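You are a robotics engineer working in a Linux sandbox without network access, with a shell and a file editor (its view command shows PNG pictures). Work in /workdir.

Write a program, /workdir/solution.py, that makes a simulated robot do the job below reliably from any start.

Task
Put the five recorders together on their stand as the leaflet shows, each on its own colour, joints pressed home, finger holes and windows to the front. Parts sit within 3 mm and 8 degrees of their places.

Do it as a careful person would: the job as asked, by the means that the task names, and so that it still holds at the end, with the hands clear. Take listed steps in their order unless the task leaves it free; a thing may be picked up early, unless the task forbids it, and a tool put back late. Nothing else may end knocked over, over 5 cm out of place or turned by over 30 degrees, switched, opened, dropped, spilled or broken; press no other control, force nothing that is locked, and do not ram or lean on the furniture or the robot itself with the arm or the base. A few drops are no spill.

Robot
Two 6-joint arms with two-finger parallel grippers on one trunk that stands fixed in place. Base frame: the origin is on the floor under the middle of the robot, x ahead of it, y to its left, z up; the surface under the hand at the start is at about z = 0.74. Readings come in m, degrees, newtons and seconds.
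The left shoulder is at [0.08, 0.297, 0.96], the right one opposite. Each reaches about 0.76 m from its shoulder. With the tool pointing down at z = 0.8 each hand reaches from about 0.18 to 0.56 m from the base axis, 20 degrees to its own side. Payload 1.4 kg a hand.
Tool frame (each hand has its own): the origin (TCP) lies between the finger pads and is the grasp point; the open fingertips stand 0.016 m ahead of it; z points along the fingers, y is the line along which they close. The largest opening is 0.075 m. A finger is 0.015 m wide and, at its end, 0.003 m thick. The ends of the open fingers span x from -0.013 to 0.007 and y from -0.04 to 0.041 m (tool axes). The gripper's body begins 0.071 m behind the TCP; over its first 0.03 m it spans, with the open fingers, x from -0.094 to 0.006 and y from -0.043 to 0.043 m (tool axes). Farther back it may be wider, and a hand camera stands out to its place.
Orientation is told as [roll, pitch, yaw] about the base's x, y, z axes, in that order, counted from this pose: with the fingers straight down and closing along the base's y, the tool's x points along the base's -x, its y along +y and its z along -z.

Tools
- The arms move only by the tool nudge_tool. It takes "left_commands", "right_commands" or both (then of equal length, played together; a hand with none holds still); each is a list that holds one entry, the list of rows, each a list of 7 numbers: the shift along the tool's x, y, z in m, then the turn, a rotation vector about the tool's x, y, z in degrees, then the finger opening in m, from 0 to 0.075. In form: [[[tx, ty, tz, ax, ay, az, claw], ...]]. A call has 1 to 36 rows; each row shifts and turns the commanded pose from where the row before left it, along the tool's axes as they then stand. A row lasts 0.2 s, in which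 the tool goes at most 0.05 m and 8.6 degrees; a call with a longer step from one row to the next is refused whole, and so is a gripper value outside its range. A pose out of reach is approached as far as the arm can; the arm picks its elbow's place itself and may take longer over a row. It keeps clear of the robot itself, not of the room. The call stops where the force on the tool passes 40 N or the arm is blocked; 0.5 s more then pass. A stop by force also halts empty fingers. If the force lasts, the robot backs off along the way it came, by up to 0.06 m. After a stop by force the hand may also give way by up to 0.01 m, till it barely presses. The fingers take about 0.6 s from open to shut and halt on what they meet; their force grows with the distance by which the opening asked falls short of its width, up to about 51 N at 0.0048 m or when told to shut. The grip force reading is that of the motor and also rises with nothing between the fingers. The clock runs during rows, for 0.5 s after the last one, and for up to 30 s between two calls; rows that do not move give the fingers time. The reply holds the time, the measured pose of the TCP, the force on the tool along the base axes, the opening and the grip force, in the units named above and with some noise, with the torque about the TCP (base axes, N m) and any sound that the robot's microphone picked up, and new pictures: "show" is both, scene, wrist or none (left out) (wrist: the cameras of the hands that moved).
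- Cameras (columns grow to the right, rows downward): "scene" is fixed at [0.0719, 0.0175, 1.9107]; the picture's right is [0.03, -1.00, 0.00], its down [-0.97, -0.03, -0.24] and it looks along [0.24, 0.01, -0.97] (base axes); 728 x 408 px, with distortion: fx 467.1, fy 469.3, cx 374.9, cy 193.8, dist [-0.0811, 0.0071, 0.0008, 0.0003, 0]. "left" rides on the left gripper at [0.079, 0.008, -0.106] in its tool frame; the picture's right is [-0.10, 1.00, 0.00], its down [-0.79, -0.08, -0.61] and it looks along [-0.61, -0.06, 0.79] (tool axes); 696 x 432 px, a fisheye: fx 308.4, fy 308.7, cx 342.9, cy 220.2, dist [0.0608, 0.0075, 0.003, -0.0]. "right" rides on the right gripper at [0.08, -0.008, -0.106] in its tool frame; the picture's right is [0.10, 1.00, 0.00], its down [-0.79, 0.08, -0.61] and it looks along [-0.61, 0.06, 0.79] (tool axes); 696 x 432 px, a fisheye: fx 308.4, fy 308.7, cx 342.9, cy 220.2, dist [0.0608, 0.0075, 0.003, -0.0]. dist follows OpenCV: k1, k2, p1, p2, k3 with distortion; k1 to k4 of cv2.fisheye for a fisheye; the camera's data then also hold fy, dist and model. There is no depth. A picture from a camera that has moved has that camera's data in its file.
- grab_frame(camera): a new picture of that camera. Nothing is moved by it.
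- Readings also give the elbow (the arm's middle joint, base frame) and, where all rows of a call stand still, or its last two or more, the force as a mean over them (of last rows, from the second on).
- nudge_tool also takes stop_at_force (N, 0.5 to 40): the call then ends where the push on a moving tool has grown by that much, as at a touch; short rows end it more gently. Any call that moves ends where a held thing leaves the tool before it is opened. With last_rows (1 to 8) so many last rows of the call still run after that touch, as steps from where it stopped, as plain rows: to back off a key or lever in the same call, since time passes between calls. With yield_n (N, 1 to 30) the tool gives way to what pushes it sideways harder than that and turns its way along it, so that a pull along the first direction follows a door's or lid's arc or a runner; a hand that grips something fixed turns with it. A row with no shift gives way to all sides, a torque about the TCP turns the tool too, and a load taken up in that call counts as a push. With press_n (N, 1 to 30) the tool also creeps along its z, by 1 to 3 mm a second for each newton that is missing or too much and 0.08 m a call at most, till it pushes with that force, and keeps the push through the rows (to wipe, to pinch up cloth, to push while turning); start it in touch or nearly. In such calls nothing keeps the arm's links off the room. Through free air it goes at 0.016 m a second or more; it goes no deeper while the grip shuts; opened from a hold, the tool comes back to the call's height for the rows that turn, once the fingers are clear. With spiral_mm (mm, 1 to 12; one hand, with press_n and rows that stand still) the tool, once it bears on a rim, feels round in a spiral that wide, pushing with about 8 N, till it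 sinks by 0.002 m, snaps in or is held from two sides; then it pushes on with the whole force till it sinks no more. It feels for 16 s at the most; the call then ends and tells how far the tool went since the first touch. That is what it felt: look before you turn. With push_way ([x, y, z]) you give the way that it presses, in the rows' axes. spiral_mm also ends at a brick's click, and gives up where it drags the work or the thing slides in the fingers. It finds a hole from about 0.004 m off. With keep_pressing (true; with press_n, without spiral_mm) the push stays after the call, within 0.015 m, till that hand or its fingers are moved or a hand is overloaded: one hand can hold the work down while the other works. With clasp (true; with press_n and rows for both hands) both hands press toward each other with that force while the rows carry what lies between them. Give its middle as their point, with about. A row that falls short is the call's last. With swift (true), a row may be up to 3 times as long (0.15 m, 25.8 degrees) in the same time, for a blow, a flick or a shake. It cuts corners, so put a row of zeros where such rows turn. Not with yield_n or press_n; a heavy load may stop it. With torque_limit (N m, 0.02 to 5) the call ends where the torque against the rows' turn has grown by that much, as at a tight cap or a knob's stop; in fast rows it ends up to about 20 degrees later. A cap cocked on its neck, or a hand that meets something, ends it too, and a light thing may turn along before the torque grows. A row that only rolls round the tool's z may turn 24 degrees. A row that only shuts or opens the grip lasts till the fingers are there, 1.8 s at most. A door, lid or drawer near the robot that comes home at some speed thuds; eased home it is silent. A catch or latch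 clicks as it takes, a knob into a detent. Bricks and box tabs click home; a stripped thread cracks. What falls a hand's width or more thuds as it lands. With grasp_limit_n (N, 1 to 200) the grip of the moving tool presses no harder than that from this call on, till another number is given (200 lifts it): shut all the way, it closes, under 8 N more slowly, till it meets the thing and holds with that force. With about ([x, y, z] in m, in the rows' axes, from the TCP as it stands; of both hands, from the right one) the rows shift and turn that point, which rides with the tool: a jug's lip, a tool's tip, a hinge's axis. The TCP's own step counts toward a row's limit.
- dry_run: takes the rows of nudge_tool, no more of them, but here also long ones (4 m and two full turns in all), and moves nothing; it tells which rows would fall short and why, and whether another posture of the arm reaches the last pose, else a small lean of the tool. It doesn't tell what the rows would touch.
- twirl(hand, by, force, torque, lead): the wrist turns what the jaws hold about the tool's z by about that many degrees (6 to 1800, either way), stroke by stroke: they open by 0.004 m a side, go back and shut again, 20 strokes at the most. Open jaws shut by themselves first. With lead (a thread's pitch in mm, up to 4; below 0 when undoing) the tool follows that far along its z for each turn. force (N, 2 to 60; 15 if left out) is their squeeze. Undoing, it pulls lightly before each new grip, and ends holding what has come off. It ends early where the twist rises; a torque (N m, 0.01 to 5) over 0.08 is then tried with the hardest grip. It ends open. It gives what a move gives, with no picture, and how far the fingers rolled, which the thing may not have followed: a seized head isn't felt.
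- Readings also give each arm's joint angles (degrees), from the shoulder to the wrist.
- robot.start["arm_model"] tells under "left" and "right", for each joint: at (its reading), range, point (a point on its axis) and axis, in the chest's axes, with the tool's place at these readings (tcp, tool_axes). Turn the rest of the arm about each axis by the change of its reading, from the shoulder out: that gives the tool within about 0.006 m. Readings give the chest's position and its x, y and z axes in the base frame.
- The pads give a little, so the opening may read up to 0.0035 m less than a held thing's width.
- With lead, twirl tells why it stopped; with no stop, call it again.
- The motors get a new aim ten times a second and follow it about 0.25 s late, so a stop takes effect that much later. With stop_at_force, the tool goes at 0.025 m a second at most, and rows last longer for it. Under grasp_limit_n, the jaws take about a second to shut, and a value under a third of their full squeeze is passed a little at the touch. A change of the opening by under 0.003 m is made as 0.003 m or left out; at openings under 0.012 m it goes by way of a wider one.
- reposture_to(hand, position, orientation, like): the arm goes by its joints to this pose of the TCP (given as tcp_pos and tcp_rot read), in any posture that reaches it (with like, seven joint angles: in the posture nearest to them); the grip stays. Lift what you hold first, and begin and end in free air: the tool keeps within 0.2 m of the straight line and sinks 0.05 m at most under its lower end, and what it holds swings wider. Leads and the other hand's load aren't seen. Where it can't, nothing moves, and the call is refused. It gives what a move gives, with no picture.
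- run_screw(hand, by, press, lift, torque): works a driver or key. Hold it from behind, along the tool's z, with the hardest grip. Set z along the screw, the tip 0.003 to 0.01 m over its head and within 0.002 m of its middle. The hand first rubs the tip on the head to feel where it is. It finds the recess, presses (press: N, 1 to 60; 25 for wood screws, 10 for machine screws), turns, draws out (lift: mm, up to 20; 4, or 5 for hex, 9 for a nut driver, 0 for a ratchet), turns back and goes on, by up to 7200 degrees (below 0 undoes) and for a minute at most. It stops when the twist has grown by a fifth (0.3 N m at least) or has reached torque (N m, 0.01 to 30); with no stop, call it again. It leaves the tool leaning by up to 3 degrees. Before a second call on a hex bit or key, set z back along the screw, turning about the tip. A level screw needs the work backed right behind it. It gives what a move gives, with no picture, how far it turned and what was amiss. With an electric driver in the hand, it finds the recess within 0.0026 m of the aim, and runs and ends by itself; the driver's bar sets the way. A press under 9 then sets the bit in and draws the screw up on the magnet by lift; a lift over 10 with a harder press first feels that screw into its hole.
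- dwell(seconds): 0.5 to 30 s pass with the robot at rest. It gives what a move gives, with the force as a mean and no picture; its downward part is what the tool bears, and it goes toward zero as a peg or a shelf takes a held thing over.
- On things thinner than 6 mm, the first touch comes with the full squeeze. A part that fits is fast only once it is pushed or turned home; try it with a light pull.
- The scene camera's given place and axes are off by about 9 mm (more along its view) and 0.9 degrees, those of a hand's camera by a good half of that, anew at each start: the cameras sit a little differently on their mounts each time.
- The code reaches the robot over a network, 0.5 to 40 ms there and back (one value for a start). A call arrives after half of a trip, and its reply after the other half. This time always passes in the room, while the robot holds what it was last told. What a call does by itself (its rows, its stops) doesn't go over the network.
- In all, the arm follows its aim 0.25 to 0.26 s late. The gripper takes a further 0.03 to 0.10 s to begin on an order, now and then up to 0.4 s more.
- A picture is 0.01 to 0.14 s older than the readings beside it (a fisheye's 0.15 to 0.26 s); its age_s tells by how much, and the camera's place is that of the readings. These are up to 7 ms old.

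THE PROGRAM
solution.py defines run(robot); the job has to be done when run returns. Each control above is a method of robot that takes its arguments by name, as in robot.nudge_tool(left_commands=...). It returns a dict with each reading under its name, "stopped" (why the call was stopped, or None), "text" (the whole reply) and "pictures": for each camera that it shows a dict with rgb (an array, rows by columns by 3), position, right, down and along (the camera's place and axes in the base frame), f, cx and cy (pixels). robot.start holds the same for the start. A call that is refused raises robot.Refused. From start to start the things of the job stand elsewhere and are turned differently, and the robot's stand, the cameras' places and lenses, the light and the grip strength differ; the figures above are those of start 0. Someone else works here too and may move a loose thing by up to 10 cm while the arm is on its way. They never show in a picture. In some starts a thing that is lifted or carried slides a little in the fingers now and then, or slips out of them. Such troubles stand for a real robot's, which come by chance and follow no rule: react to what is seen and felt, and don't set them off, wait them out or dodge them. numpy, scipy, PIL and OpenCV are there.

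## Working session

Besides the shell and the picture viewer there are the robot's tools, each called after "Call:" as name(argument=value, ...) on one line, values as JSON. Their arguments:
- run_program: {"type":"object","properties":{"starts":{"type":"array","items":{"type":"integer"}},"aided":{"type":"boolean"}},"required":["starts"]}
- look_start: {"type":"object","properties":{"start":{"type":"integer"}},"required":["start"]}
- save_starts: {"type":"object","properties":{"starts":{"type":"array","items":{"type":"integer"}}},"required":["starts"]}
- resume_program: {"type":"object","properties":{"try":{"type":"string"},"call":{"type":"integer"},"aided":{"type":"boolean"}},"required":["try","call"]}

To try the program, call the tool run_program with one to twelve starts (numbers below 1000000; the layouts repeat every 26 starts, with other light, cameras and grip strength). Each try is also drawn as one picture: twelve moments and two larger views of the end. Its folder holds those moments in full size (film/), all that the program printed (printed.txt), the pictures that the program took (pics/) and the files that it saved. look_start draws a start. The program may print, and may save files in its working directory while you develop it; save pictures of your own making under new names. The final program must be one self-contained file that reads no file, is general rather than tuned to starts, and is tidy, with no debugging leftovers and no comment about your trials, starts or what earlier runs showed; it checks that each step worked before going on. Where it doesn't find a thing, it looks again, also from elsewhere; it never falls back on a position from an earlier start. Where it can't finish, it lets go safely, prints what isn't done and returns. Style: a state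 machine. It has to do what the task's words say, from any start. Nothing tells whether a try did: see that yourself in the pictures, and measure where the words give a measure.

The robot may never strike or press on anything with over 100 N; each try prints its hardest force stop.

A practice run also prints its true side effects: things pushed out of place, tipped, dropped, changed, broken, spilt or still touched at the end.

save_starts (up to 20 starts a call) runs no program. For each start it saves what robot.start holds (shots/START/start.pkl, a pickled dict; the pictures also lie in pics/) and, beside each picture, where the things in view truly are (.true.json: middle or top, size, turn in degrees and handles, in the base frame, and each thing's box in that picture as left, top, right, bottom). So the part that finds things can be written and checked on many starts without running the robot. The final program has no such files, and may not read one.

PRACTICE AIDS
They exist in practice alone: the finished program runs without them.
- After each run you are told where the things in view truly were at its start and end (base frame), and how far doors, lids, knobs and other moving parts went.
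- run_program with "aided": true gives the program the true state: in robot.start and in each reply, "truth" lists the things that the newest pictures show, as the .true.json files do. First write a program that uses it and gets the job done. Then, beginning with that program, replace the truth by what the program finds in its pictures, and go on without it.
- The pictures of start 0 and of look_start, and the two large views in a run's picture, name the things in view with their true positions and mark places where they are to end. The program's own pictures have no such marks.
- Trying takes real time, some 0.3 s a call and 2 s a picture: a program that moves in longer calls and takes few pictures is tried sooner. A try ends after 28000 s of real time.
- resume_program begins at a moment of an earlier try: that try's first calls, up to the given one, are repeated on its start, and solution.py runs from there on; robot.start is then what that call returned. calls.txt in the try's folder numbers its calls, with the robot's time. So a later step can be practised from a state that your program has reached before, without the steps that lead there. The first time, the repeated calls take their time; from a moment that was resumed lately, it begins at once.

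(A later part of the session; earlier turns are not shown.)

Call:
run_program(starts=[119,121,122,123,125,126,112,118,138,144])

```text
start 119: the program ran to its end; ended at 1683 s after 714 calls; force stops 0; side effects: none; picture: runs/041_start119/film.png
truly, at the start (base frame, m): red recorder foot middle [0.594, 0.112, 0.765], turned -44.0 degrees; cream recorder foot middle [0.247, -0.322, 0.773], turned 143.0 degrees; brown recorder foot middle [0.602, -0.351, 0.773], turned 143.0 degrees; blue recorder foot middle [0.292, 0.2, 0.773], turned 27.0 degrees; green recorder foot middle [0.312, -0.069, 0.765], turned -119.0 degrees; red recorder body middle [0.343, -0.232, 0.817], turned -91.0 degrees; red recorder head middle [0.349, 0.372, 0.753], turned -74.0 degrees; cream recorder body middle [0.418, -0.216, 0.835], turned -128.0 degrees; cream recorder head middle [0.317, 0.526, 0.755], turned 169.0 degrees; brown recorder body middle [0.39, -0.343, 0.835], turned -83.0 degrees; brown recorder head middle [0.518, 0.498, 0.755], turned -117.0 degrees; blue recorder body middle [0.404, -0.28, 0.835], turned -113.0 degrees; blue recorder head middle [0.362, 0.461, 0.755], turned 174.0 degrees; green recorder body middle [0.329, -0.296, 0.817], turned -75.0 degrees; green recorder head middle [0.306, 0.118, 0.753], turned 16.0 degrees; drying board middle [0.37, -0.272, 0.762], turned -103.0 degrees
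truly, at the end (base frame, m): red recorder foot middle [0.449, 0.198, 0.789], turned -91.0 degrees; cream recorder foot middle [0.449, 0.124, 0.797], turned -86.0 degrees; brown recorder foot middle [0.45, 0.05, 0.797], turned -89.0 degrees; blue recorder foot middle [0.45, -0.024, 0.797], turned -89.0 degrees; green recorder foot middle [0.451, -0.098, 0.789], turned -90.0 degrees; red recorder body middle [0.449, 0.198, 0.866], turned -92.0 degrees; red recorder head middle [0.449, 0.198, 0.96], turned -92.0 degrees; cream recorder body middle [0.449, 0.124, 0.896], turned -88.0 degrees; cream recorder head middle [0.449, 0.124, 1.019], turned -90.0 degrees; brown recorder body middle [0.45, 0.05, 0.896], turned -91.0 degrees; brown recorder head middle [0.45, 0.05, 1.019], turned -92.0 degrees; blue recorder body middle [0.45, -0.024, 0.896], turned -89.0 degrees; blue recorder head middle [0.45, -0.024, 1.019], turned -88.0 degrees; green recorder body middle [0.451, -0.098, 0.866], turned -90.0 degrees; green recorder head middle [0.451, -0.098, 0.96], turned -91.0 degrees; drying board middle [0.37, -0.272, 0.762], turned -103.0 degrees
calls 714 real 2365 wait 2106 cpu 100 MB 288

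start 121: the program ran to its end; ended at 1446 s after 629 calls; force stops 0; side effects: none; picture: runs/041_start121/film.png
truly, at the start (base frame, m): red recorder foot middle [0.366, -0.11, 0.765], turned 13.0 degrees; cream recorder foot middle [0.434, -0.206, 0.773], turned -164.0 degrees; brown recorder foot middle [0.351, -0.412, 0.773], turned -90.0 degrees; blue recorder foot middle [0.377, 0.195, 0.773], turned 25.0 degrees; green recorder foot middle [0.357, -0.172, 0.765], turned 172.0 degrees; red recorder body middle [0.51, -0.355, 0.817], turned -69.0 degrees; red recorder head middle [0.425, 0.088, 0.753], turned -133.0 degrees; cream recorder body middle [0.574, -0.313, 0.835], turned -106.0 degrees; cream recorder head middle [0.62, 0.251, 0.755], turned -26.0 degrees; brown recorder body middle [0.594, -0.441, 0.835], turned -61.0 degrees; brown recorder head middle [0.516, 0.475, 0.755], turned -133.0 degrees; blue recorder body middle [0.584, -0.377, 0.835], turned -91.0 degrees; blue recorder head middle [0.4, 0.346, 0.755], turned -92.0 degrees; green recorder body middle [0.52, -0.42, 0.817], turned -53.0 degrees; green recorder head middle [0.386, -0.017, 0.753], turned 5.0 degrees; recorder stand middle [0.55, -0.05, 0.773], turned -90.0 degrees
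truly, at the end (base frame, m): red recorder foot middle [0.55, 0.098, 0.789], turned -88.0 degrees; cream recorder foot middle [0.55, 0.024, 0.797], turned -89.0 degrees; brown recorder foot middle [0.55, -0.05, 0.797], turned -89.0 degrees; blue recorder foot middle [0.549, -0.124, 0.797], turned -88.0 degrees; green recorder foot middle [0.549, -0.198, 0.789], turned -90.0 degrees; red recorder body middle [0.55, 0.098, 0.866], turned -89.0 degrees; red recorder head middle [0.55, 0.098, 0.96], turned -92.0 degrees; cream recorder body middle [0.55, 0.024, 0.896], turned -90.0 degrees; cream recorder head middle [0.55, 0.024, 1.019], turned -92.0 degrees; brown recorder body middle [0.55, -0.05, 0.896], turned -89.0 degrees; brown recorder head middle [0.55, -0.05, 1.019], turned -90.0 degrees; blue recorder body middle [0.549, -0.124, 0.896], turned -89.0 degrees; blue recorder head middle [0.549, -0.124, 1.019], turned -90.0 degrees; green recorder body middle [0.549, -0.198, 0.866], turned -91.0 degrees; green recorder head middle [0.549, -0.198, 0.96], turned -90.0 degrees
calls 629 real 2186 wait 1934 cpu 84 MB 281

start 122: the program ran to its end; ended at 1448 s after 615 calls; force stops 0; side effects: none; picture: runs/041_start122/film.png
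truly, at the start (base frame, m): red recorder foot middle [0.505, 0.188, 0.765], turned 180.0 degrees; cream recorder foot middle [0.236, -0.351, 0.773], turned -151.0 degrees; brown recorder foot middle [0.295, -0.432, 0.773], turned -162.0 degrees; blue recorder foot middle [0.553, 0.264, 0.773], turned -121.0 degrees; green recorder foot middle [0.245, -0.197, 0.765], turned -15.0 degrees; red recorder body middle [0.459, -0.386, 0.817], turned -89.0 degrees; red recorder head middle [0.294, 0.039, 0.753], turned -62.0 degrees; cream recorder body middle [0.534, -0.368, 0.835], turned -126.0 degrees; cream recorder head middle [0.395, 0.335, 0.755], turned -88.0 degrees; brown recorder body middle [0.509, -0.495, 0.835], turned -81.0 degrees; brown recorder head middle [0.287, 0.221, 0.755], turned 132.0 degrees; blue recorder body middle [0.522, -0.432, 0.835], turned -111.0 degrees; blue recorder head middle [0.656, 0.389, 0.755], turned -21.0 degrees; green recorder body middle [0.447, -0.451, 0.817], turned -73.0 degrees; green recorder head middle [0.218, 0.098, 0.753], turned -32.0 degrees; recorder stand middle [0.45, -0.05, 0.773], turned -90.0 degrees
truly, at the end (base frame, m): red recorder foot middle [0.45, 0.097, 0.789], turned -87.0 degrees; cream recorder foot middle [0.45, 0.024, 0.797], turned -91.0 degrees; brown recorder foot middle [0.451, -0.05, 0.797], turned -92.0 degrees; blue recorder foot middle [0.451, -0.124, 0.797], turned -90.0 degrees; green recorder foot middle [0.451, -0.198, 0.789], turned -89.0 degrees; red recorder body middle [0.45, 0.097, 0.866], turned -88.0 degrees; red recorder head middle [0.45, 0.098, 0.961], turned -91.0 degrees; cream recorder body middle [0.45, 0.024, 0.896], turned -91.0 degrees; cream recorder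 head middle [0.45, 0.024, 1.019], turned -91.0 degrees; brown recorder body middle [0.451, -0.05, 0.896], turned -92.0 degrees; brown recorder head middle [0.451, -0.05, 1.019], turned -93.0 degrees; blue recorder body middle [0.451, -0.124, 0.896], turned -91.0 degrees; blue recorder head middle [0.451, -0.124, 1.019], turned -90.0 degrees; green recorder body middle [0.451, -0.198, 0.866], turned -89.0 degrees; green recorder head middle [0.451, -0.198, 0.96], turned -87.0 degrees; drying board middle [0.487, -0.425, 0.762], turned -101.0 degrees
calls 615 real 2222 wait 1957 cpu 94 MB 270

start 123: the program ran to its end; ended at 1667 s after 690 calls; force stops 0; side effects: none; picture: runs/041_start123/film.png
truly, at the start (base frame, m): red recorder foot middle [0.262, -0.126, 0.765], turned -162.0 degrees; cream recorder foot middle [0.519, -0.331, 0.773], turned 9.0 degrees; brown recorder foot middle [0.267, -0.516, 0.773], turned 77.0 degrees; blue recorder foot middle [0.277, 0.261, 0.773], turned 82.0 degrees; green recorder foot middle [0.324, -0.192, 0.765], turned 25.0 degrees; red recorder body middle [0.374, -0.318, 0.817], turned -87.0 degrees; red recorder head middle [0.366, 0.318, 0.753], turned -38.0 degrees; cream recorder body middle [0.448, -0.297, 0.835], turned -124.0 degrees; cream recorder head middle [0.342, 0.196, 0.755], turned 15.0 degrees; brown recorder body middle [0.428, -0.425, 0.835], turned -79.0 degrees; brown recorder head middle [0.28, 0.089, 0.755], turned 20.0 degrees; blue recorder body middle [0.438, -0.361, 0.835], turned -109.0 degrees; blue recorder head middle [0.425, 0.46, 0.755], turned -61.0 degrees; green recorder body middle [0.364, -0.383, 0.817], turned -71.0 degrees; green recorder head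 middle [0.546, 0.29, 0.753], turned 174.0 degrees; drying board middle [0.403, -0.356, 0.762], turned -99.0 degrees
truly, at the end (base frame, m): red recorder foot middle [0.45, 0.098, 0.789], turned -87.0 degrees; cream recorder foot middle [0.449, 0.024, 0.797], turned -89.0 degrees; brown recorder foot middle [0.45, -0.05, 0.797], turned -93.0 degrees; blue recorder foot middle [0.45, -0.124, 0.797], turned -89.0 degrees; green recorder foot middle [0.449, -0.198, 0.789], turned -90.0 degrees; red recorder body middle [0.45, 0.098, 0.866], turned -88.0 degrees; red recorder head middle [0.45, 0.098, 0.96], turned -89.0 degrees; cream recorder body middle [0.449, 0.024, 0.896], turned -90.0 degrees; cream recorder head middle [0.449, 0.024, 1.019], turned -90.0 degrees; brown recorder body middle [0.45, -0.05, 0.896], turned -92.0 degrees; brown recorder head middle [0.45, -0.05, 1.019], turned -90.0 degrees; blue recorder body middle [0.45, -0.124, 0.896], turned -88.0 degrees; blue recorder head middle [0.45, -0.124, 1.019], turned -89.0 degrees; green recorder body middle [0.449, -0.198, 0.866], turned -90.0 degrees; green recorder head middle [0.449, -0.198, 0.96], turned -88.0 degrees; drying board middle [0.403, -0.356, 0.762], turned -99.0 degrees
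calls 690 real 2381 wait 2097 cpu 106 MB 290

start 125: the program ran to its end; ended at 1621 s after 712 calls; force stops 0; side effects: none; picture: runs/041_start125/film.png
truly, at the start (base frame, m): red recorder foot middle [0.314, 0.543, 0.765], turned -163.0 degrees; cream recorder foot middle [0.194, 0.01, 0.773], turned -143.0 degrees; brown recorder foot middle [0.206, -0.361, 0.773], turned 174.0 degrees; blue recorder foot middle [0.348, 0.447, 0.773], turned -105.0 degrees; green recorder foot middle [0.287, -0.384, 0.765], turned -150.0 degrees; red recorder body middle [0.488, -0.263, 0.817], turned -64.0 degrees; red recorder head middle [0.279, 0.041, 0.753], turned 93.0 degrees; cream recorder body middle [0.548, -0.215, 0.835], turned -101.0 degrees; cream recorder head middle [0.229, 0.269, 0.755], turned -44.0 degrees; brown recorder body middle [0.58, -0.341, 0.835], turned -56.0 degrees; brown recorder head middle [0.537, 0.036, 0.755], turned 88.0 degrees; blue recorder body middle [0.564, -0.278, 0.835], turned -86.0 degrees; blue recorder head middle [0.5, 0.53, 0.755], turned 152.0 degrees; green recorder body middle [0.504, -0.327, 0.817], turned -48.0 degrees; green recorder head middle [0.365, 0.325, 0.753], turned 17.0 degrees; drying board middle [0.53, -0.286, 0.762], turned -76.0 degrees
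truly, at the end (base frame, m): red recorder foot middle [0.4, 0.197, 0.789], turned -89.0 degrees; cream recorder foot middle [0.399, 0.124, 0.797], turned -90.0 degrees; brown recorder foot middle [0.401, 0.05, 0.797], turned -90.0 degrees; blue recorder foot middle [0.4, -0.024, 0.797], turned -92.0 degrees; green recorder foot middle [0.4, -0.098, 0.789], turned -92.0 degrees; red recorder body middle [0.4, 0.197, 0.866], turned -90.0 degrees; red recorder head middle [0.4, 0.197, 0.96], turned -91.0 degrees; cream recorder body middle [0.399, 0.124, 0.896], turned -86.0 degrees; cream recorder head middle [0.399, 0.124, 1.019], turned -86.0 degrees; brown recorder body middle [0.401, 0.05, 0.896], turned -90.0 degrees; brown recorder head middle [0.401, 0.05, 1.019], turned -91.0 degrees; blue recorder body middle [0.4, -0.024, 0.896], turned -92.0 degrees; blue recorder head middle [0.4, -0.024, 1.019], turned -92.0 degrees; green recorder body middle [0.4, -0.098, 0.866], turned -91.0 degrees; green recorder head middle [0.4, -0.098, 0.961], turned -92.0 degrees
calls 712 real 2319 wait 2053 cpu 93 MB 273

start 126: the program ran to its end; ended at 1762 s after 766 calls; force stops 0; side effects: none; picture: runs/041_start126/film.png
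truly, at the start (base frame, m): red recorder foot middle [0.472, 0.535, 0.765], turned -66.0 degrees; cream recorder foot middle [0.277, -0.003, 0.773], turned 47.0 degrees; brown recorder foot middle [0.565, -0.041, 0.773], turned 79.0 degrees; blue recorder foot middle [0.341, 0.446, 0.773], turned 167.0 degrees; green recorder foot middle [0.56, -0.469, 0.765], turned -6.0 degrees; red recorder body middle [0.495, -0.233, 0.817], turned -87.0 degrees; red recorder head middle [0.496, 0.302, 0.753], turned 56.0 degrees; cream recorder body middle [0.569, -0.213, 0.835], turned -124.0 degrees; cream recorder head middle [0.587, 0.271, 0.755], turned 106.0 degrees; brown recorder body middle [0.548, -0.341, 0.835], turned -79.0 degrees; brown recorder head middle [0.341, 0.14, 0.755], turned 116.0 degrees; blue recorder body middle [0.559, -0.277, 0.835], turned -109.0 degrees; blue recorder head middle [0.535, 0.407, 0.755], turned 145.0 degrees; green recorder body middle [0.485, -0.298, 0.817], turned -71.0 degrees; green recorder head middle [0.55, 0.054, 0.753], turned -105.0 degrees; drying board middle [0.524, -0.271, 0.762], turned -99.0 degrees
truly, at the end (base frame, m): red recorder foot middle [0.451, 0.198, 0.789], turned -90.0 degrees; cream recorder foot middle [0.449, 0.124, 0.797], turned -92.0 degrees; brown recorder foot middle [0.451, 0.05, 0.797], turned -91.0 degrees; blue recorder foot middle [0.451, -0.024, 0.797], turned -90.0 degrees; green recorder foot middle [0.451, -0.098, 0.789], turned -92.0 degrees; red recorder body middle [0.451, 0.198, 0.866], turned -91.0 degrees; red recorder head middle [0.451, 0.198, 0.96], turned -90.0 degrees; cream recorder body middle [0.449, 0.124, 0.896], turned -93.0 degrees; cream recorder head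 middle [0.449, 0.124, 1.019], turned -92.0 degrees; brown recorder body middle [0.451, 0.05, 0.896], turned -91.0 degrees; brown recorder head middle [0.45, 0.05, 1.019], turned -90.0 degrees; blue recorder body middle [0.451, -0.024, 0.896], turned -90.0 degrees; blue recorder head middle [0.451, -0.024, 1.019], turned -91.0 degrees; green recorder body middle [0.451, -0.098, 0.866], turned -92.0 degrees; green recorder head middle [0.451, -0.098, 0.961], turned -91.0 degrees
calls 766 real 2488 wait 2217 cpu 102 MB 274

start 112: the program ran to its end; ended at 1740 s after 750 calls; force stops 0; side effects: none; picture: runs/041_start112/film.png
truly, at the start (base frame, m): red recorder foot middle [0.29, 0.125, 0.765], turned 113.0 degrees; cream recorder foot middle [0.625, -0.501, 0.773], turned 169.0 degrees; brown recorder foot middle [0.312, -0.171, 0.773], turned 106.0 degrees; blue recorder foot middle [0.371, -0.011, 0.773], turned -53.0 degrees; green recorder foot middle [0.313, -0.343, 0.765], turned 72.0 degrees; red recorder body middle [0.499, -0.282, 0.817], turned -88.0 degrees; red recorder head middle [0.515, 0.494, 0.753], turned -27.0 degrees; cream recorder body middle [0.573, -0.264, 0.835], turned -125.0 degrees; cream recorder head middle [0.508, 0.27, 0.755], turned -143.0 degrees; brown recorder body middle [0.55, -0.391, 0.835], turned -80.0 degrees; brown recorder head middle [0.615, 0.075, 0.755], turned -99.0 degrees; blue recorder body middle [0.562, -0.328, 0.835], turned -110.0 degrees; blue recorder head middle [0.312, 0.446, 0.755], turned 65.0 degrees; green recorder body middle [0.487, -0.347, 0.817], turned -72.0 degrees; green recorder head middle [0.51, 0.37, 0.753], turned -166.0 degrees; drying board middle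 [0.527, -0.321, 0.762], turned -100.0 degrees
truly, at the end (base frame, m): red recorder foot middle [0.5, 0.148, 0.789], turned -91.0 degrees; cream recorder foot middle [0.5, 0.074, 0.797], turned -85.0 degrees; brown recorder foot middle [0.5, 0.0, 0.797], turned -87.0 degrees; blue recorder foot middle [0.499, -0.074, 0.797], turned -91.0 degrees; green recorder foot middle [0.5, -0.149, 0.789], turned -90.0 degrees; red recorder body middle [0.5, 0.148, 0.866], turned -91.0 degrees; red recorder head middle [0.5, 0.148, 0.96], turned -92.0 degrees; cream recorder body middle [0.5, 0.074, 0.896], turned -88.0 degrees; cream recorder head middle [0.5, 0.074, 1.019], turned -90.0 degrees; brown recorder body middle [0.5, 0.0, 0.896], turned -88.0 degrees; brown recorder head middle [0.5, 0.0, 1.019], turned -91.0 degrees; blue recorder body middle [0.499, -0.074, 0.896], turned -91.0 degrees; blue recorder head middle [0.5, -0.073, 1.019], turned -91.0 degrees; green recorder body middle [0.5, -0.149, 0.866], turned -91.0 degrees; green recorder head middle [0.5, -0.149, 0.961], turned -90.0 degrees
calls 750 real 2456 wait 2176 cpu 106 MB 297

start 118: the program ran to its end; ended at 1613 s after 695 calls; force stops 0; side effects: none; picture: runs/041_start118/film.png
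truly, at the start (base frame, m): red recorder foot middle [0.394, 0.484, 0.765], turned 133.0 degrees; cream recorder foot middle [0.241, 0.059, 0.773], turned -118.0 degrees; brown recorder foot middle [0.448, -0.433, 0.773], turned -111.0 degrees; blue recorder foot middle [0.267, 0.251, 0.773], turned 4.0 degrees; green recorder foot middle [0.301, 0.055, 0.765], turned -98.0 degrees; red recorder body middle [0.358, -0.233, 0.817], turned -74.0 degrees; red recorder head middle [0.425, 0.577, 0.753], turned 97.0 degrees; cream recorder body middle [0.426, -0.197, 0.835], turned -111.0 degrees; cream recorder head middle [0.289, 0.429, 0.755], turned 135.0 degrees; brown recorder body middle [0.434, -0.326, 0.835], turned -66.0 degrees; brown recorder head middle [0.492, 0.01, 0.755], turned -82.0 degrees; blue recorder body middle [0.43, -0.262, 0.835], turned -96.0 degrees; blue recorder head middle [0.517, 0.426, 0.755], turned -127.0 degrees; green recorder body middle [0.362, -0.299, 0.817], turned -58.0 degrees; green recorder head middle [0.28, 0.135, 0.753], turned -156.0 degrees; drying board middle [0.395, -0.264, 0.762], turned -86.0 degrees
truly, at the end (base frame, m): red recorder foot middle [0.4, 0.198, 0.789], turned -91.0 degrees; cream recorder foot middle [0.4, 0.124, 0.797], turned -90.0 degrees; brown recorder foot middle [0.4, 0.05, 0.797], turned -89.0 degrees; blue recorder foot middle [0.4, -0.024, 0.797], turned -90.0 degrees; green recorder foot middle [0.4, -0.099, 0.789], turned -90.0 degrees; red recorder body middle [0.4, 0.198, 0.866], turned -93.0 degrees; red recorder head middle [0.4, 0.198, 0.96], turned -91.0 degrees; cream recorder body middle [0.4, 0.124, 0.896], turned -91.0 degrees; cream recorder head middle [0.4, 0.124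, 1.019], turned -90.0 degrees; brown recorder body middle [0.4, 0.05, 0.896], turned -91.0 degrees; brown recorder head middle [0.4, 0.05, 1.019], turned -90.0 degrees; blue recorder body middle [0.4, -0.024, 0.896], turned -90.0 degrees; blue recorder head middle [0.4, -0.024, 1.019], turned -90.0 degrees; green recorder body middle [0.4, -0.099, 0.866], turned -91.0 degrees; green recorder head middle [0.4, -0.098, 0.961], turned -89.0 degrees
calls 695 real 2294 wait 2016 cpu 100 MB 289

start 138: the program ran to its end; ended at 1686 s after 702 calls; force stops 0; side effects: none; picture: runs/041_start138/film.png
truly, at the start (base frame, m): red recorder foot middle [0.29, 0.125, 0.765], turned 113.0 degrees; cream recorder foot middle [0.625, -0.501, 0.773], turned 169.0 degrees; brown recorder foot middle [0.312, -0.171, 0.773], turned 106.0 degrees; blue recorder foot middle [0.371, -0.011, 0.773], turned -53.0 degrees; green recorder foot middle [0.313, -0.343, 0.765], turned 72.0 degrees; red recorder body middle [0.499, -0.282, 0.817], turned -88.0 degrees; red recorder head middle [0.515, 0.494, 0.753], turned -27.0 degrees; cream recorder body middle [0.573, -0.264, 0.835], turned -125.0 degrees; cream recorder head middle [0.508, 0.27, 0.755], turned -143.0 degrees; brown recorder body middle [0.55, -0.391, 0.835], turned -80.0 degrees; brown recorder head middle [0.615, 0.075, 0.755], turned -99.0 degrees; blue recorder body middle [0.562, -0.328, 0.835], turned -110.0 degrees; blue recorder head middle [0.312, 0.446, 0.755], turned 65.0 degrees; green recorder body middle [0.487, -0.347, 0.817], turned -72.0 degrees; green recorder head middle [0.51, 0.37, 0.753], turned -166.0 degrees; drying board middle [0.527, -0.321, 0.762], turned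 -100.0 degrees
truly, at the end (base frame, m): red recorder foot middle [0.5, 0.149, 0.789], turned -93.0 degrees; cream recorder foot middle [0.5, 0.074, 0.797], turned -86.0 degrees; brown recorder foot middle [0.5, 0.001, 0.797], turned -90.0 degrees; blue recorder foot middle [0.5, -0.074, 0.797], turned -89.0 degrees; green recorder foot middle [0.5, -0.148, 0.789], turned -89.0 degrees; red recorder body middle [0.5, 0.149, 0.866], turned -92.0 degrees; red recorder head middle [0.5, 0.148, 0.961], turned -92.0 degrees; cream recorder body middle [0.5, 0.074, 0.896], turned -86.0 degrees; cream recorder head middle [0.5, 0.074, 1.019], turned -89.0 degrees; brown recorder body middle [0.5, 0.001, 0.896], turned -91.0 degrees; brown recorder head middle [0.5, 0.001, 1.019], turned -94.0 degrees; blue recorder body middle [0.5, -0.074, 0.896], turned -89.0 degrees; blue recorder head middle [0.5, -0.074, 1.019], turned -90.0 degrees; green recorder body middle [0.5, -0.148, 0.866], turned -89.0 degrees; green recorder head middle [0.499, -0.148, 0.961], turned -89.0 degrees
calls 702 real 2372 wait 2100 cpu 101 MB 303

start 144: the program ran to its end; ended at 1530 s after 652 calls; force stops 0; side effects: none; picture: runs/041_start144/film.png
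truly, at the start (base frame, m): red recorder foot middle [0.394, 0.484, 0.765], turned 133.0 degrees; cream recorder foot middle [0.241, 0.059, 0.773], turned -118.0 degrees; brown recorder foot middle [0.448, -0.433, 0.773], turned -111.0 degrees; blue recorder foot middle [0.267, 0.251, 0.773], turned 4.0 degrees; green recorder foot middle [0.301, 0.055, 0.765], turned -98.0 degrees; red recorder body middle [0.358, -0.233, 0.817], turned -74.0 degrees; red recorder head middle [0.425, 0.577, 0.753], turned 97.0 degrees; cream recorder body middle [0.426, -0.197, 0.835], turned -111.0 degrees; cream recorder head middle [0.289, 0.429, 0.755], turned 135.0 degrees; brown recorder body middle [0.434, -0.326, 0.835], turned -66.0 degrees; brown recorder head middle [0.492, 0.01, 0.755], turned -82.0 degrees; blue recorder body middle [0.43, -0.262, 0.835], turned -96.0 degrees; blue recorder head middle [0.517, 0.426, 0.755], turned -127.0 degrees; green recorder body middle [0.362, -0.299, 0.817], turned -58.0 degrees; green recorder head middle [0.28, 0.135, 0.753], turned -156.0 degrees; drying board middle [0.395, -0.264, 0.762], turned -86.0 degrees
truly, at the end (base frame, m): red recorder foot middle [0.4, 0.198, 0.789], turned -93.0 degrees; cream recorder foot middle [0.4, 0.124, 0.797], turned -95.0 degrees; brown recorder foot middle [0.4, 0.05, 0.797], turned -90.0 degrees; blue recorder foot middle [0.4, -0.024, 0.797], turned -93.0 degrees; green recorder foot middle [0.4, -0.098, 0.789], turned -91.0 degrees; red recorder body middle [0.4, 0.198, 0.866], turned -90.0 degrees; red recorder head middle [0.4, 0.198, 0.961], turned -91.0 degrees; cream recorder body middle [0.4, 0.124, 0.896], turned -96.0 degrees; cream recorder head middle [0.4, 0.124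, 1.019], turned -95.0 degrees; brown recorder body middle [0.4, 0.05, 0.896], turned -88.0 degrees; brown recorder head middle [0.4, 0.05, 1.019], turned -89.0 degrees; blue recorder body middle [0.4, -0.024, 0.896], turned -90.0 degrees; blue recorder head middle [0.4, -0.025, 1.019], turned -90.0 degrees; green recorder body middle [0.4, -0.098, 0.866], turned -89.0 degrees; green recorder head middle [0.401, -0.097, 0.961], turned -89.0 degrees
calls 652 real 2255 wait 1968 cpu 100 MB 331
```

```bash
cd /workdir; cp -r src dev/src_good4; python dev/sm.py 041 | cut -c1-190; grep -n -A9 -E "(INSPECT|CHECK) cream head" runs/041_start144/log.txt | grep -E "INSPECT|CHECK|face" | tail -14 | cut -c1-120
```

```text
== 041_start112 ['750', 'REPORT'] brh44 ref65 crf89 brf125 blf152 grf176 reb223 crb257 brb287 blb319 grb350 reh385 crh429 brh492 blh562 grh639 crh729 brh739
   55 transport (brown head): stopped in row 36 (left hand): the held thing left the tool; the commanded pos
   55 LOCATE brh
   503 transport (brown head): stopped in row 6 (right hand): the held thing left the tool; the commanded po
   503 LOCATE brh
   572 [('stopped', 'stopped in row 7 (left hand): the held thing left the tool; the commanded pose is now t
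   574 transport (blue head): stopped in row 7 (left hand): the held thing left the tool; the commanded pose
   574 LOCATE blh
== 041_start118 ['695', 'REPORT'] ref44 crf83 brf105 blf126 grf157 reb194 crb233 brb261 blb301 grb337 grf361 grb364 reh387 crh432 brh474 blh551 grh607
   133 grasp (blue foot): left hand out of reach, approached as far as the arm can: row 2 (row 2: the arm wo
== 041_start119 ['714', 'REPORT'] ref44 crf93 brf115 blf150 grf173 reb221 crb252 brb283 blb320 grb353 reh382 crh442 brh493 blh552 grh608 brh703
   385 LOCATE reh
   660 insert (green head): it has missed the tenon
== 041_start121 ['629', 'REPORT'] ref44 crf71 brf102 blf124 grf152 reb174 crb216 brb245 blb282 grb315 reh344 crh387 brh432 blh490 grh551

== 041_start122 ['615', 'REPORT'] ref44 crf65 brf92 blf111 grf138 reb159 crb195 brb227 blb260 blf287 blb301 grb320 reh349 crh409 brh451 blh484 grh533

== 041_start123 ['690', 'REPORT'] ref44 crf81 brf103 blf143 grf184 reb212 crb247 brb275 blb304 grb335 reh366 crh440 brh482 blh549 grh611
   376 lift (red head): it isn't seen in the fingers as it should be
   386 LOCATE reh
== 041_start125 ['712', 'REPORT'] brh44 ref63 crf86 brf115 blf181 grf215 reb242 crb297 brb330 blb360 grb392 reh421 crh480 brh537 blh575 grh650
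   599 transport (blue head): stopped in row 5 (left hand): the held thing left the tool; the commanded pose
   599 LOCATE blh
== 041_start126 ['766', 'REPORT'] grh44 ref59 crf100 brf128 blf172 grf210 reb233 crb273 brb303 blb336 grb367 reh400 crh469 brh540 blh631 grh704

== 041_start138 ['702', 'REPORT'] brh44 ref61 crf110 brf162 blf199 grf220 reb256 crb289 brb318 blb347 grb375 reh407 crh450 brh517 blh552 grh596 blh679 grh690

== 041_start144 ['652', 'REPORT'] brh44 ref63 crf98 brf126 blf154 grf191 reb221 crb254 brb285 blb318 grb350 grf374 grb378 reh402 crh445 brh487 blh514 grh571 blh648
   161 grasp (blue foot): left hand out of reach, approached as far as the arm can: row 3 (row 3: the arm wo
508-460   face head kept -0 ->-20.4 
509:460 INSPECT cream head  
511-463   face head seen +5 ->-15.8 
518-465   face head seen -2 ->-17.4 
549:486 CHECK cream head  
551-487   face head seen +2 ->-2.7 
552-487   face body seen +1 ->-3.8 
553-487   face foot kept +0 ->-3.7 
774:636 INSPECT cream head  
776-639   face head seen -0 ->-3.2 
777-639   face body seen +0 ->-3.5 
778-639   face foot seen -1 ->-3.3 
781-639 INSPECT brown head  
783-642   face head seen +0 ->0.7 
```

```bash
cd /workdir && ls src dev runs && wc -l src/*
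```

```text
dev:
R0.npy
R3.npy
R4.npy
a.png
a.txt
a1.py
a2.py
a2_038_start50.pkl
a3.py
a4.py
a5.py
a6.py
a7.py
a8.py
a9.py
arm_exp.py
b.png
b.txt
b1.py
b2.py
b3.py
b4.py
b47.png
b5.py
base0.py
base1.py
base2.py
c1.py
c2.py
c3.py
c4.py
c5.py
c6.py
c6v.py
c7.py
c8.py
c9.py
cache
cal0.py
cal1.py
cal2.py
cal3.py
cal4.py
cal_exp.py
crop.py
d1.py
d2.py
d3.py
d4.py
data.py
dense24.pkl
e1.py
e2.py
e3.py
e4.py
e5.py
e6.py
e7.py
ed.py
exp10.py
exp11.py
exp12.py
exp3.py
exp4.py
exp5.py
exp6.py
exp7.py
exp8.py
exp9.py
fb.pkl
feet.pkl
gs.py
harness.py
heads.pkl
held.pkl
id1.py
id2.py
id3.py
info16.pkl
info24.pkl
info7.pkl
infoS.pkl
infoT10.pkl
infoT12.pkl
infoT13.pkl
infoT16.pkl
infoT18.pkl
infoT21.pkl
infoT22.pkl
infoT24.pkl
infoT27.pkl
infoT28.pkl
infoT29.pkl
infoT30.pkl
infoT31.pkl
infoT7.pkl
infoT8.pkl
infoX42.pkl
infoX50.pkl
ins.py
ins2.py
jobs
kin0.py
kin1.py
l1.sh
lay.png
lay.py
lead.pkl
lg.sh
lib.py
mk.sh
mkcal0.py
mkcal1.py
mkjobs.py
mkset.py
mock.py
mont.py
mv.py
names.py
o1
o2
old.py
p1.py
p10.py
p11.py
p12.py
p2.py
p3.py
p4.py
p5.py
p6.py
p7.py
p8.py
p9.py
pic.py
plot.py
poses.py
q1.py
q10.py
q11.py
q12.py
q13.py
q2.py
q3.py
q4.py
q5.py
q6.py
q7.py
q8.py
q9.py
r1.py
r2.py
r3.py
r4.py
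r5.py
r6.py
r7.py
res.pkl
sfm.py
sheet.py
sheet0.png
sheet1.png
sheet2.png
simscene.py
sl.py
slips.pkl
sm.py
smoke.py
smoke0.py
src_bak1
src_bak2
src_bak3
src_bak4
src_good1
src_good2
src_good3
src_good4
sweep.py
t5.py
t6.py
t_cal.py
t_cal2.py
t_cal3.py
t_cal4.py
t_face.py
t_face2.py
t_find.py
t_find2.py
t_plan.py
t_prof.py
tr.py
tri.py
tri2.py
u1.py
u2.py
u3.py
u4.py
u5.py
u6.py
u7.py
u8.py
u9.py
v1.py
v2.py
v3.py
v4.py
v5.py
v6.py
v7.py
v8.py
v9.py
view1.py
view2.py
view3.py
view4.py
view5.py
vis.py
w1.py
w2.py
w3.py
w4.py
w5.py
w6.py
w7.py
w8.py
w9.py
x1.py
x2.py
x3.py
y1.py
y10.py
y11.py
y12.py
y13.py
y14.py
y15.py
y2.py
y3.py
y4.py
y5.py
y6.py
y7.py
y8.py
y9.py
y9_0.pkl
y9_1.pkl
z1.py
z2.py
z3.py
z4.py
z5.py
z6.py
z7.py

runs:
002_start1
004_start0
005_start0
006_start0
006_start2
007_start0
008_start0
009_start0
010_start0
011_start0
012_start0
013_start0
014_start1
015_start0
015_start11
015_start13
015_start18
015_start20
015_start21
015_start22
015_start24
015_start4
015_start6
015_start9
016_start24
017_start0
018_start0
019_start10
019_start12
019_start2
019_start3
019_start5
019_start7
019_start8
020_start2
021_start0
021_start2
021_start5
021_start8
022_start2
023_start2
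024_start2
024_start5
025_start2
025_start5
026_start0
026_start1
026_start2
026_start3
026_start6
026_start9
027_start0
027_start1
027_start2
027_start3
027_start6
027_start9
028_start11
028_start14
028_start15
028_start16
028_start17
028_start19
028_start20
028_start23
028_start25
029_start10
029_start14
029_start16
029_start19
029_start20
029_start23
029_start4
029_start8
030_start10
030_start16
030_start27
030_start28
030_start29
030_start30
030_start31
030_start8
031_start12
031_start13
031_start16
031_start18
031_start21
031_start22
031_start24
031_start7
032_start24
033_start16
033_start21
033_start23
033_start24
033_start3
033_start4
033_start6
033_start8
034_start3
035_start0
035_start1
035_start13
035_start2
035_start5
035_start7
036_start35
036_start36
036_start37
036_start40
036_start44
036_start46
036_start49
036_start55
037_start32
037_start33
037_start34
037_start37
037_start38
037_start39
037_start41
037_start46
037_start72
038_start42
038_start43
038_start45
038_start47
038_start48
038_start50
038_start51
038_start52
038_start53
038_start54
039_start58
039_start59
039_start65
039_start68
039_start75
039_start76
039_start77
039_start80
039_start81
039_start98
040_start104
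040_start105
040_start108
040_start109
040_start112
040_start113
040_start114
040_start115
040_start116
040_start118
041_start112
041_start118
041_start119
041_start121
041_start122
041_start123
041_start125
041_start126
041_start138
041_start144

src:
00_head.py
10_geometry.py
15_parts.py
20_arm.py
25_rig.py
30_view.py
35_calibration.py
40_fitting.py
45_search.py
50_scene.py
55_room.py
60_plan.py
70_pilot.py
80_job.py
    18 src/00_head.py
   162 src/10_geometry.py
   140 src/15_parts.py
   195 src/20_arm.py
   141 src/25_rig.py
    80 src/30_view.py
   126 src/35_calibration.py
   195 src/40_fitting.py
    82 src/45_search.py
   315 src/50_scene.py
   127 src/55_room.py
   224 src/60_plan.py
    70 src/70_pilot.py
   422 src/80_job.py
  2297 total
```

```bash
cd /workdir && rm -rf runs/041*/pics runs/041*/film runs/041*/*/pics runs/041*/*/film; df -h . ; grep -n "def fault" -A40 src/*.py | head -80
```

```text
Filesystem      Size  Used Avail Use% Mounted on
/dev/vda        252G  9.0G   73G  12% /
src/50_scene.py:95:    def fault(self, part):
src/50_scene.py-96-        """What is still amiss with a part, or None. A recorder is trued up finely once it is whole."""
src/50_scene.py-97-        if not self.seated(part):
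src/50_scene.py-98-            return "is not in its place"
src/50_scene.py-99-        if not part.joined and part.kind != "foot":
src/50_scene.py-100-            return "is not pressed home"
src/50_scene.py-101-        askew = np.abs(self.turns(part)).max() > (4 if part.kind == "head" else 10) * DEG
src/50_scene.py-102-        if not part.faced or askew and abs(self.off_front(part)) > 1.5 * DEG:
src/50_scene.py-103-            return "does not face the front"
src/50_scene.py-104-        return None
src/50_scene.py-105-
src/50_scene.py-106-    def due_pose(self, part):
src/50_scene.py-107-        """Where a part belongs: in line with the one below, and once joined to that, facing front with it."""
src/50_scene.py-108-        mate = self.mate(part)
src/50_scene.py-109-        if part.joined:
src/50_scene.py-110-            return about(part.point(0), -self.off_front(part)) @ part.pose
src/50_scene.py-111-        if not self.seated(mate):
src/50_scene.py-112-            return self.due_pose(mate) @ frame(mate.shape.nest * Z)
src/50_scene.py-113-        facing = yaw(self.parts[part.colour, "seat"].pose) + self.off_front(mate)
src/50_scene.py-114-        return frame(carry(mate.pose, mate.shape.nest * Z), turn(2, facing))
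src/50_scene.py-115-
src/50_scene.py-116-    def shown(self, part, view):
src/50_scene.py-117-        """The share of a part that nothing hides in a view."""
src/50_scene.py-118-        probes = carry(part.pose_in(view), np.outer(np.arange(0.1, 1, 0.2), Z) * part.shape.length)
src/50_scene.py-119-        clear = in_sight(view, probes, self.besides(part))
src/50_scene.py-120-        rays = probes + np.geomspace(0.06, 0.9, 12)[:, None, None] * (view.eye - probes)
src/50_scene.py-121-        for solid in self.fixtures.values():
src/50_scene.py-122-            clear &= (solid.distance(rays) > 0).all(0)
src/50_scene.py-123-        return clear.mean()
src/50_scene.py-124-
src/50_scene.py-125-    def nearest(self, part, views, count=7):
src/50_scene.py-126-        """The closest views of a part."""
src/50_scene.py-127-        views = sorted(views, key=lambda view: np.linalg.norm(view.eye - part.point(0.5)))
src/50_scene.py-128-        return tuple(itertools.islice((view for view in views if self.shown(part, view) > 0.5), count))
src/50_scene.py-129-
src/50_scene.py-130-    def let_go(self, part):
src/50_scene.py-131-        """Notes that a part, with those joined to it, rests where it is."""
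src/50_scene.py-132-        for each in reversed(self.stack(part)):
src/50_scene.py-133-            each.place, each.holder, each.sure = each.pose, None, False
src/50_scene.py-134-            if self.seated(each):
src/50_scene.py-135-                settling = self.off_nest(each) * [1, 1, each.joined or each.kind != "head"]
```

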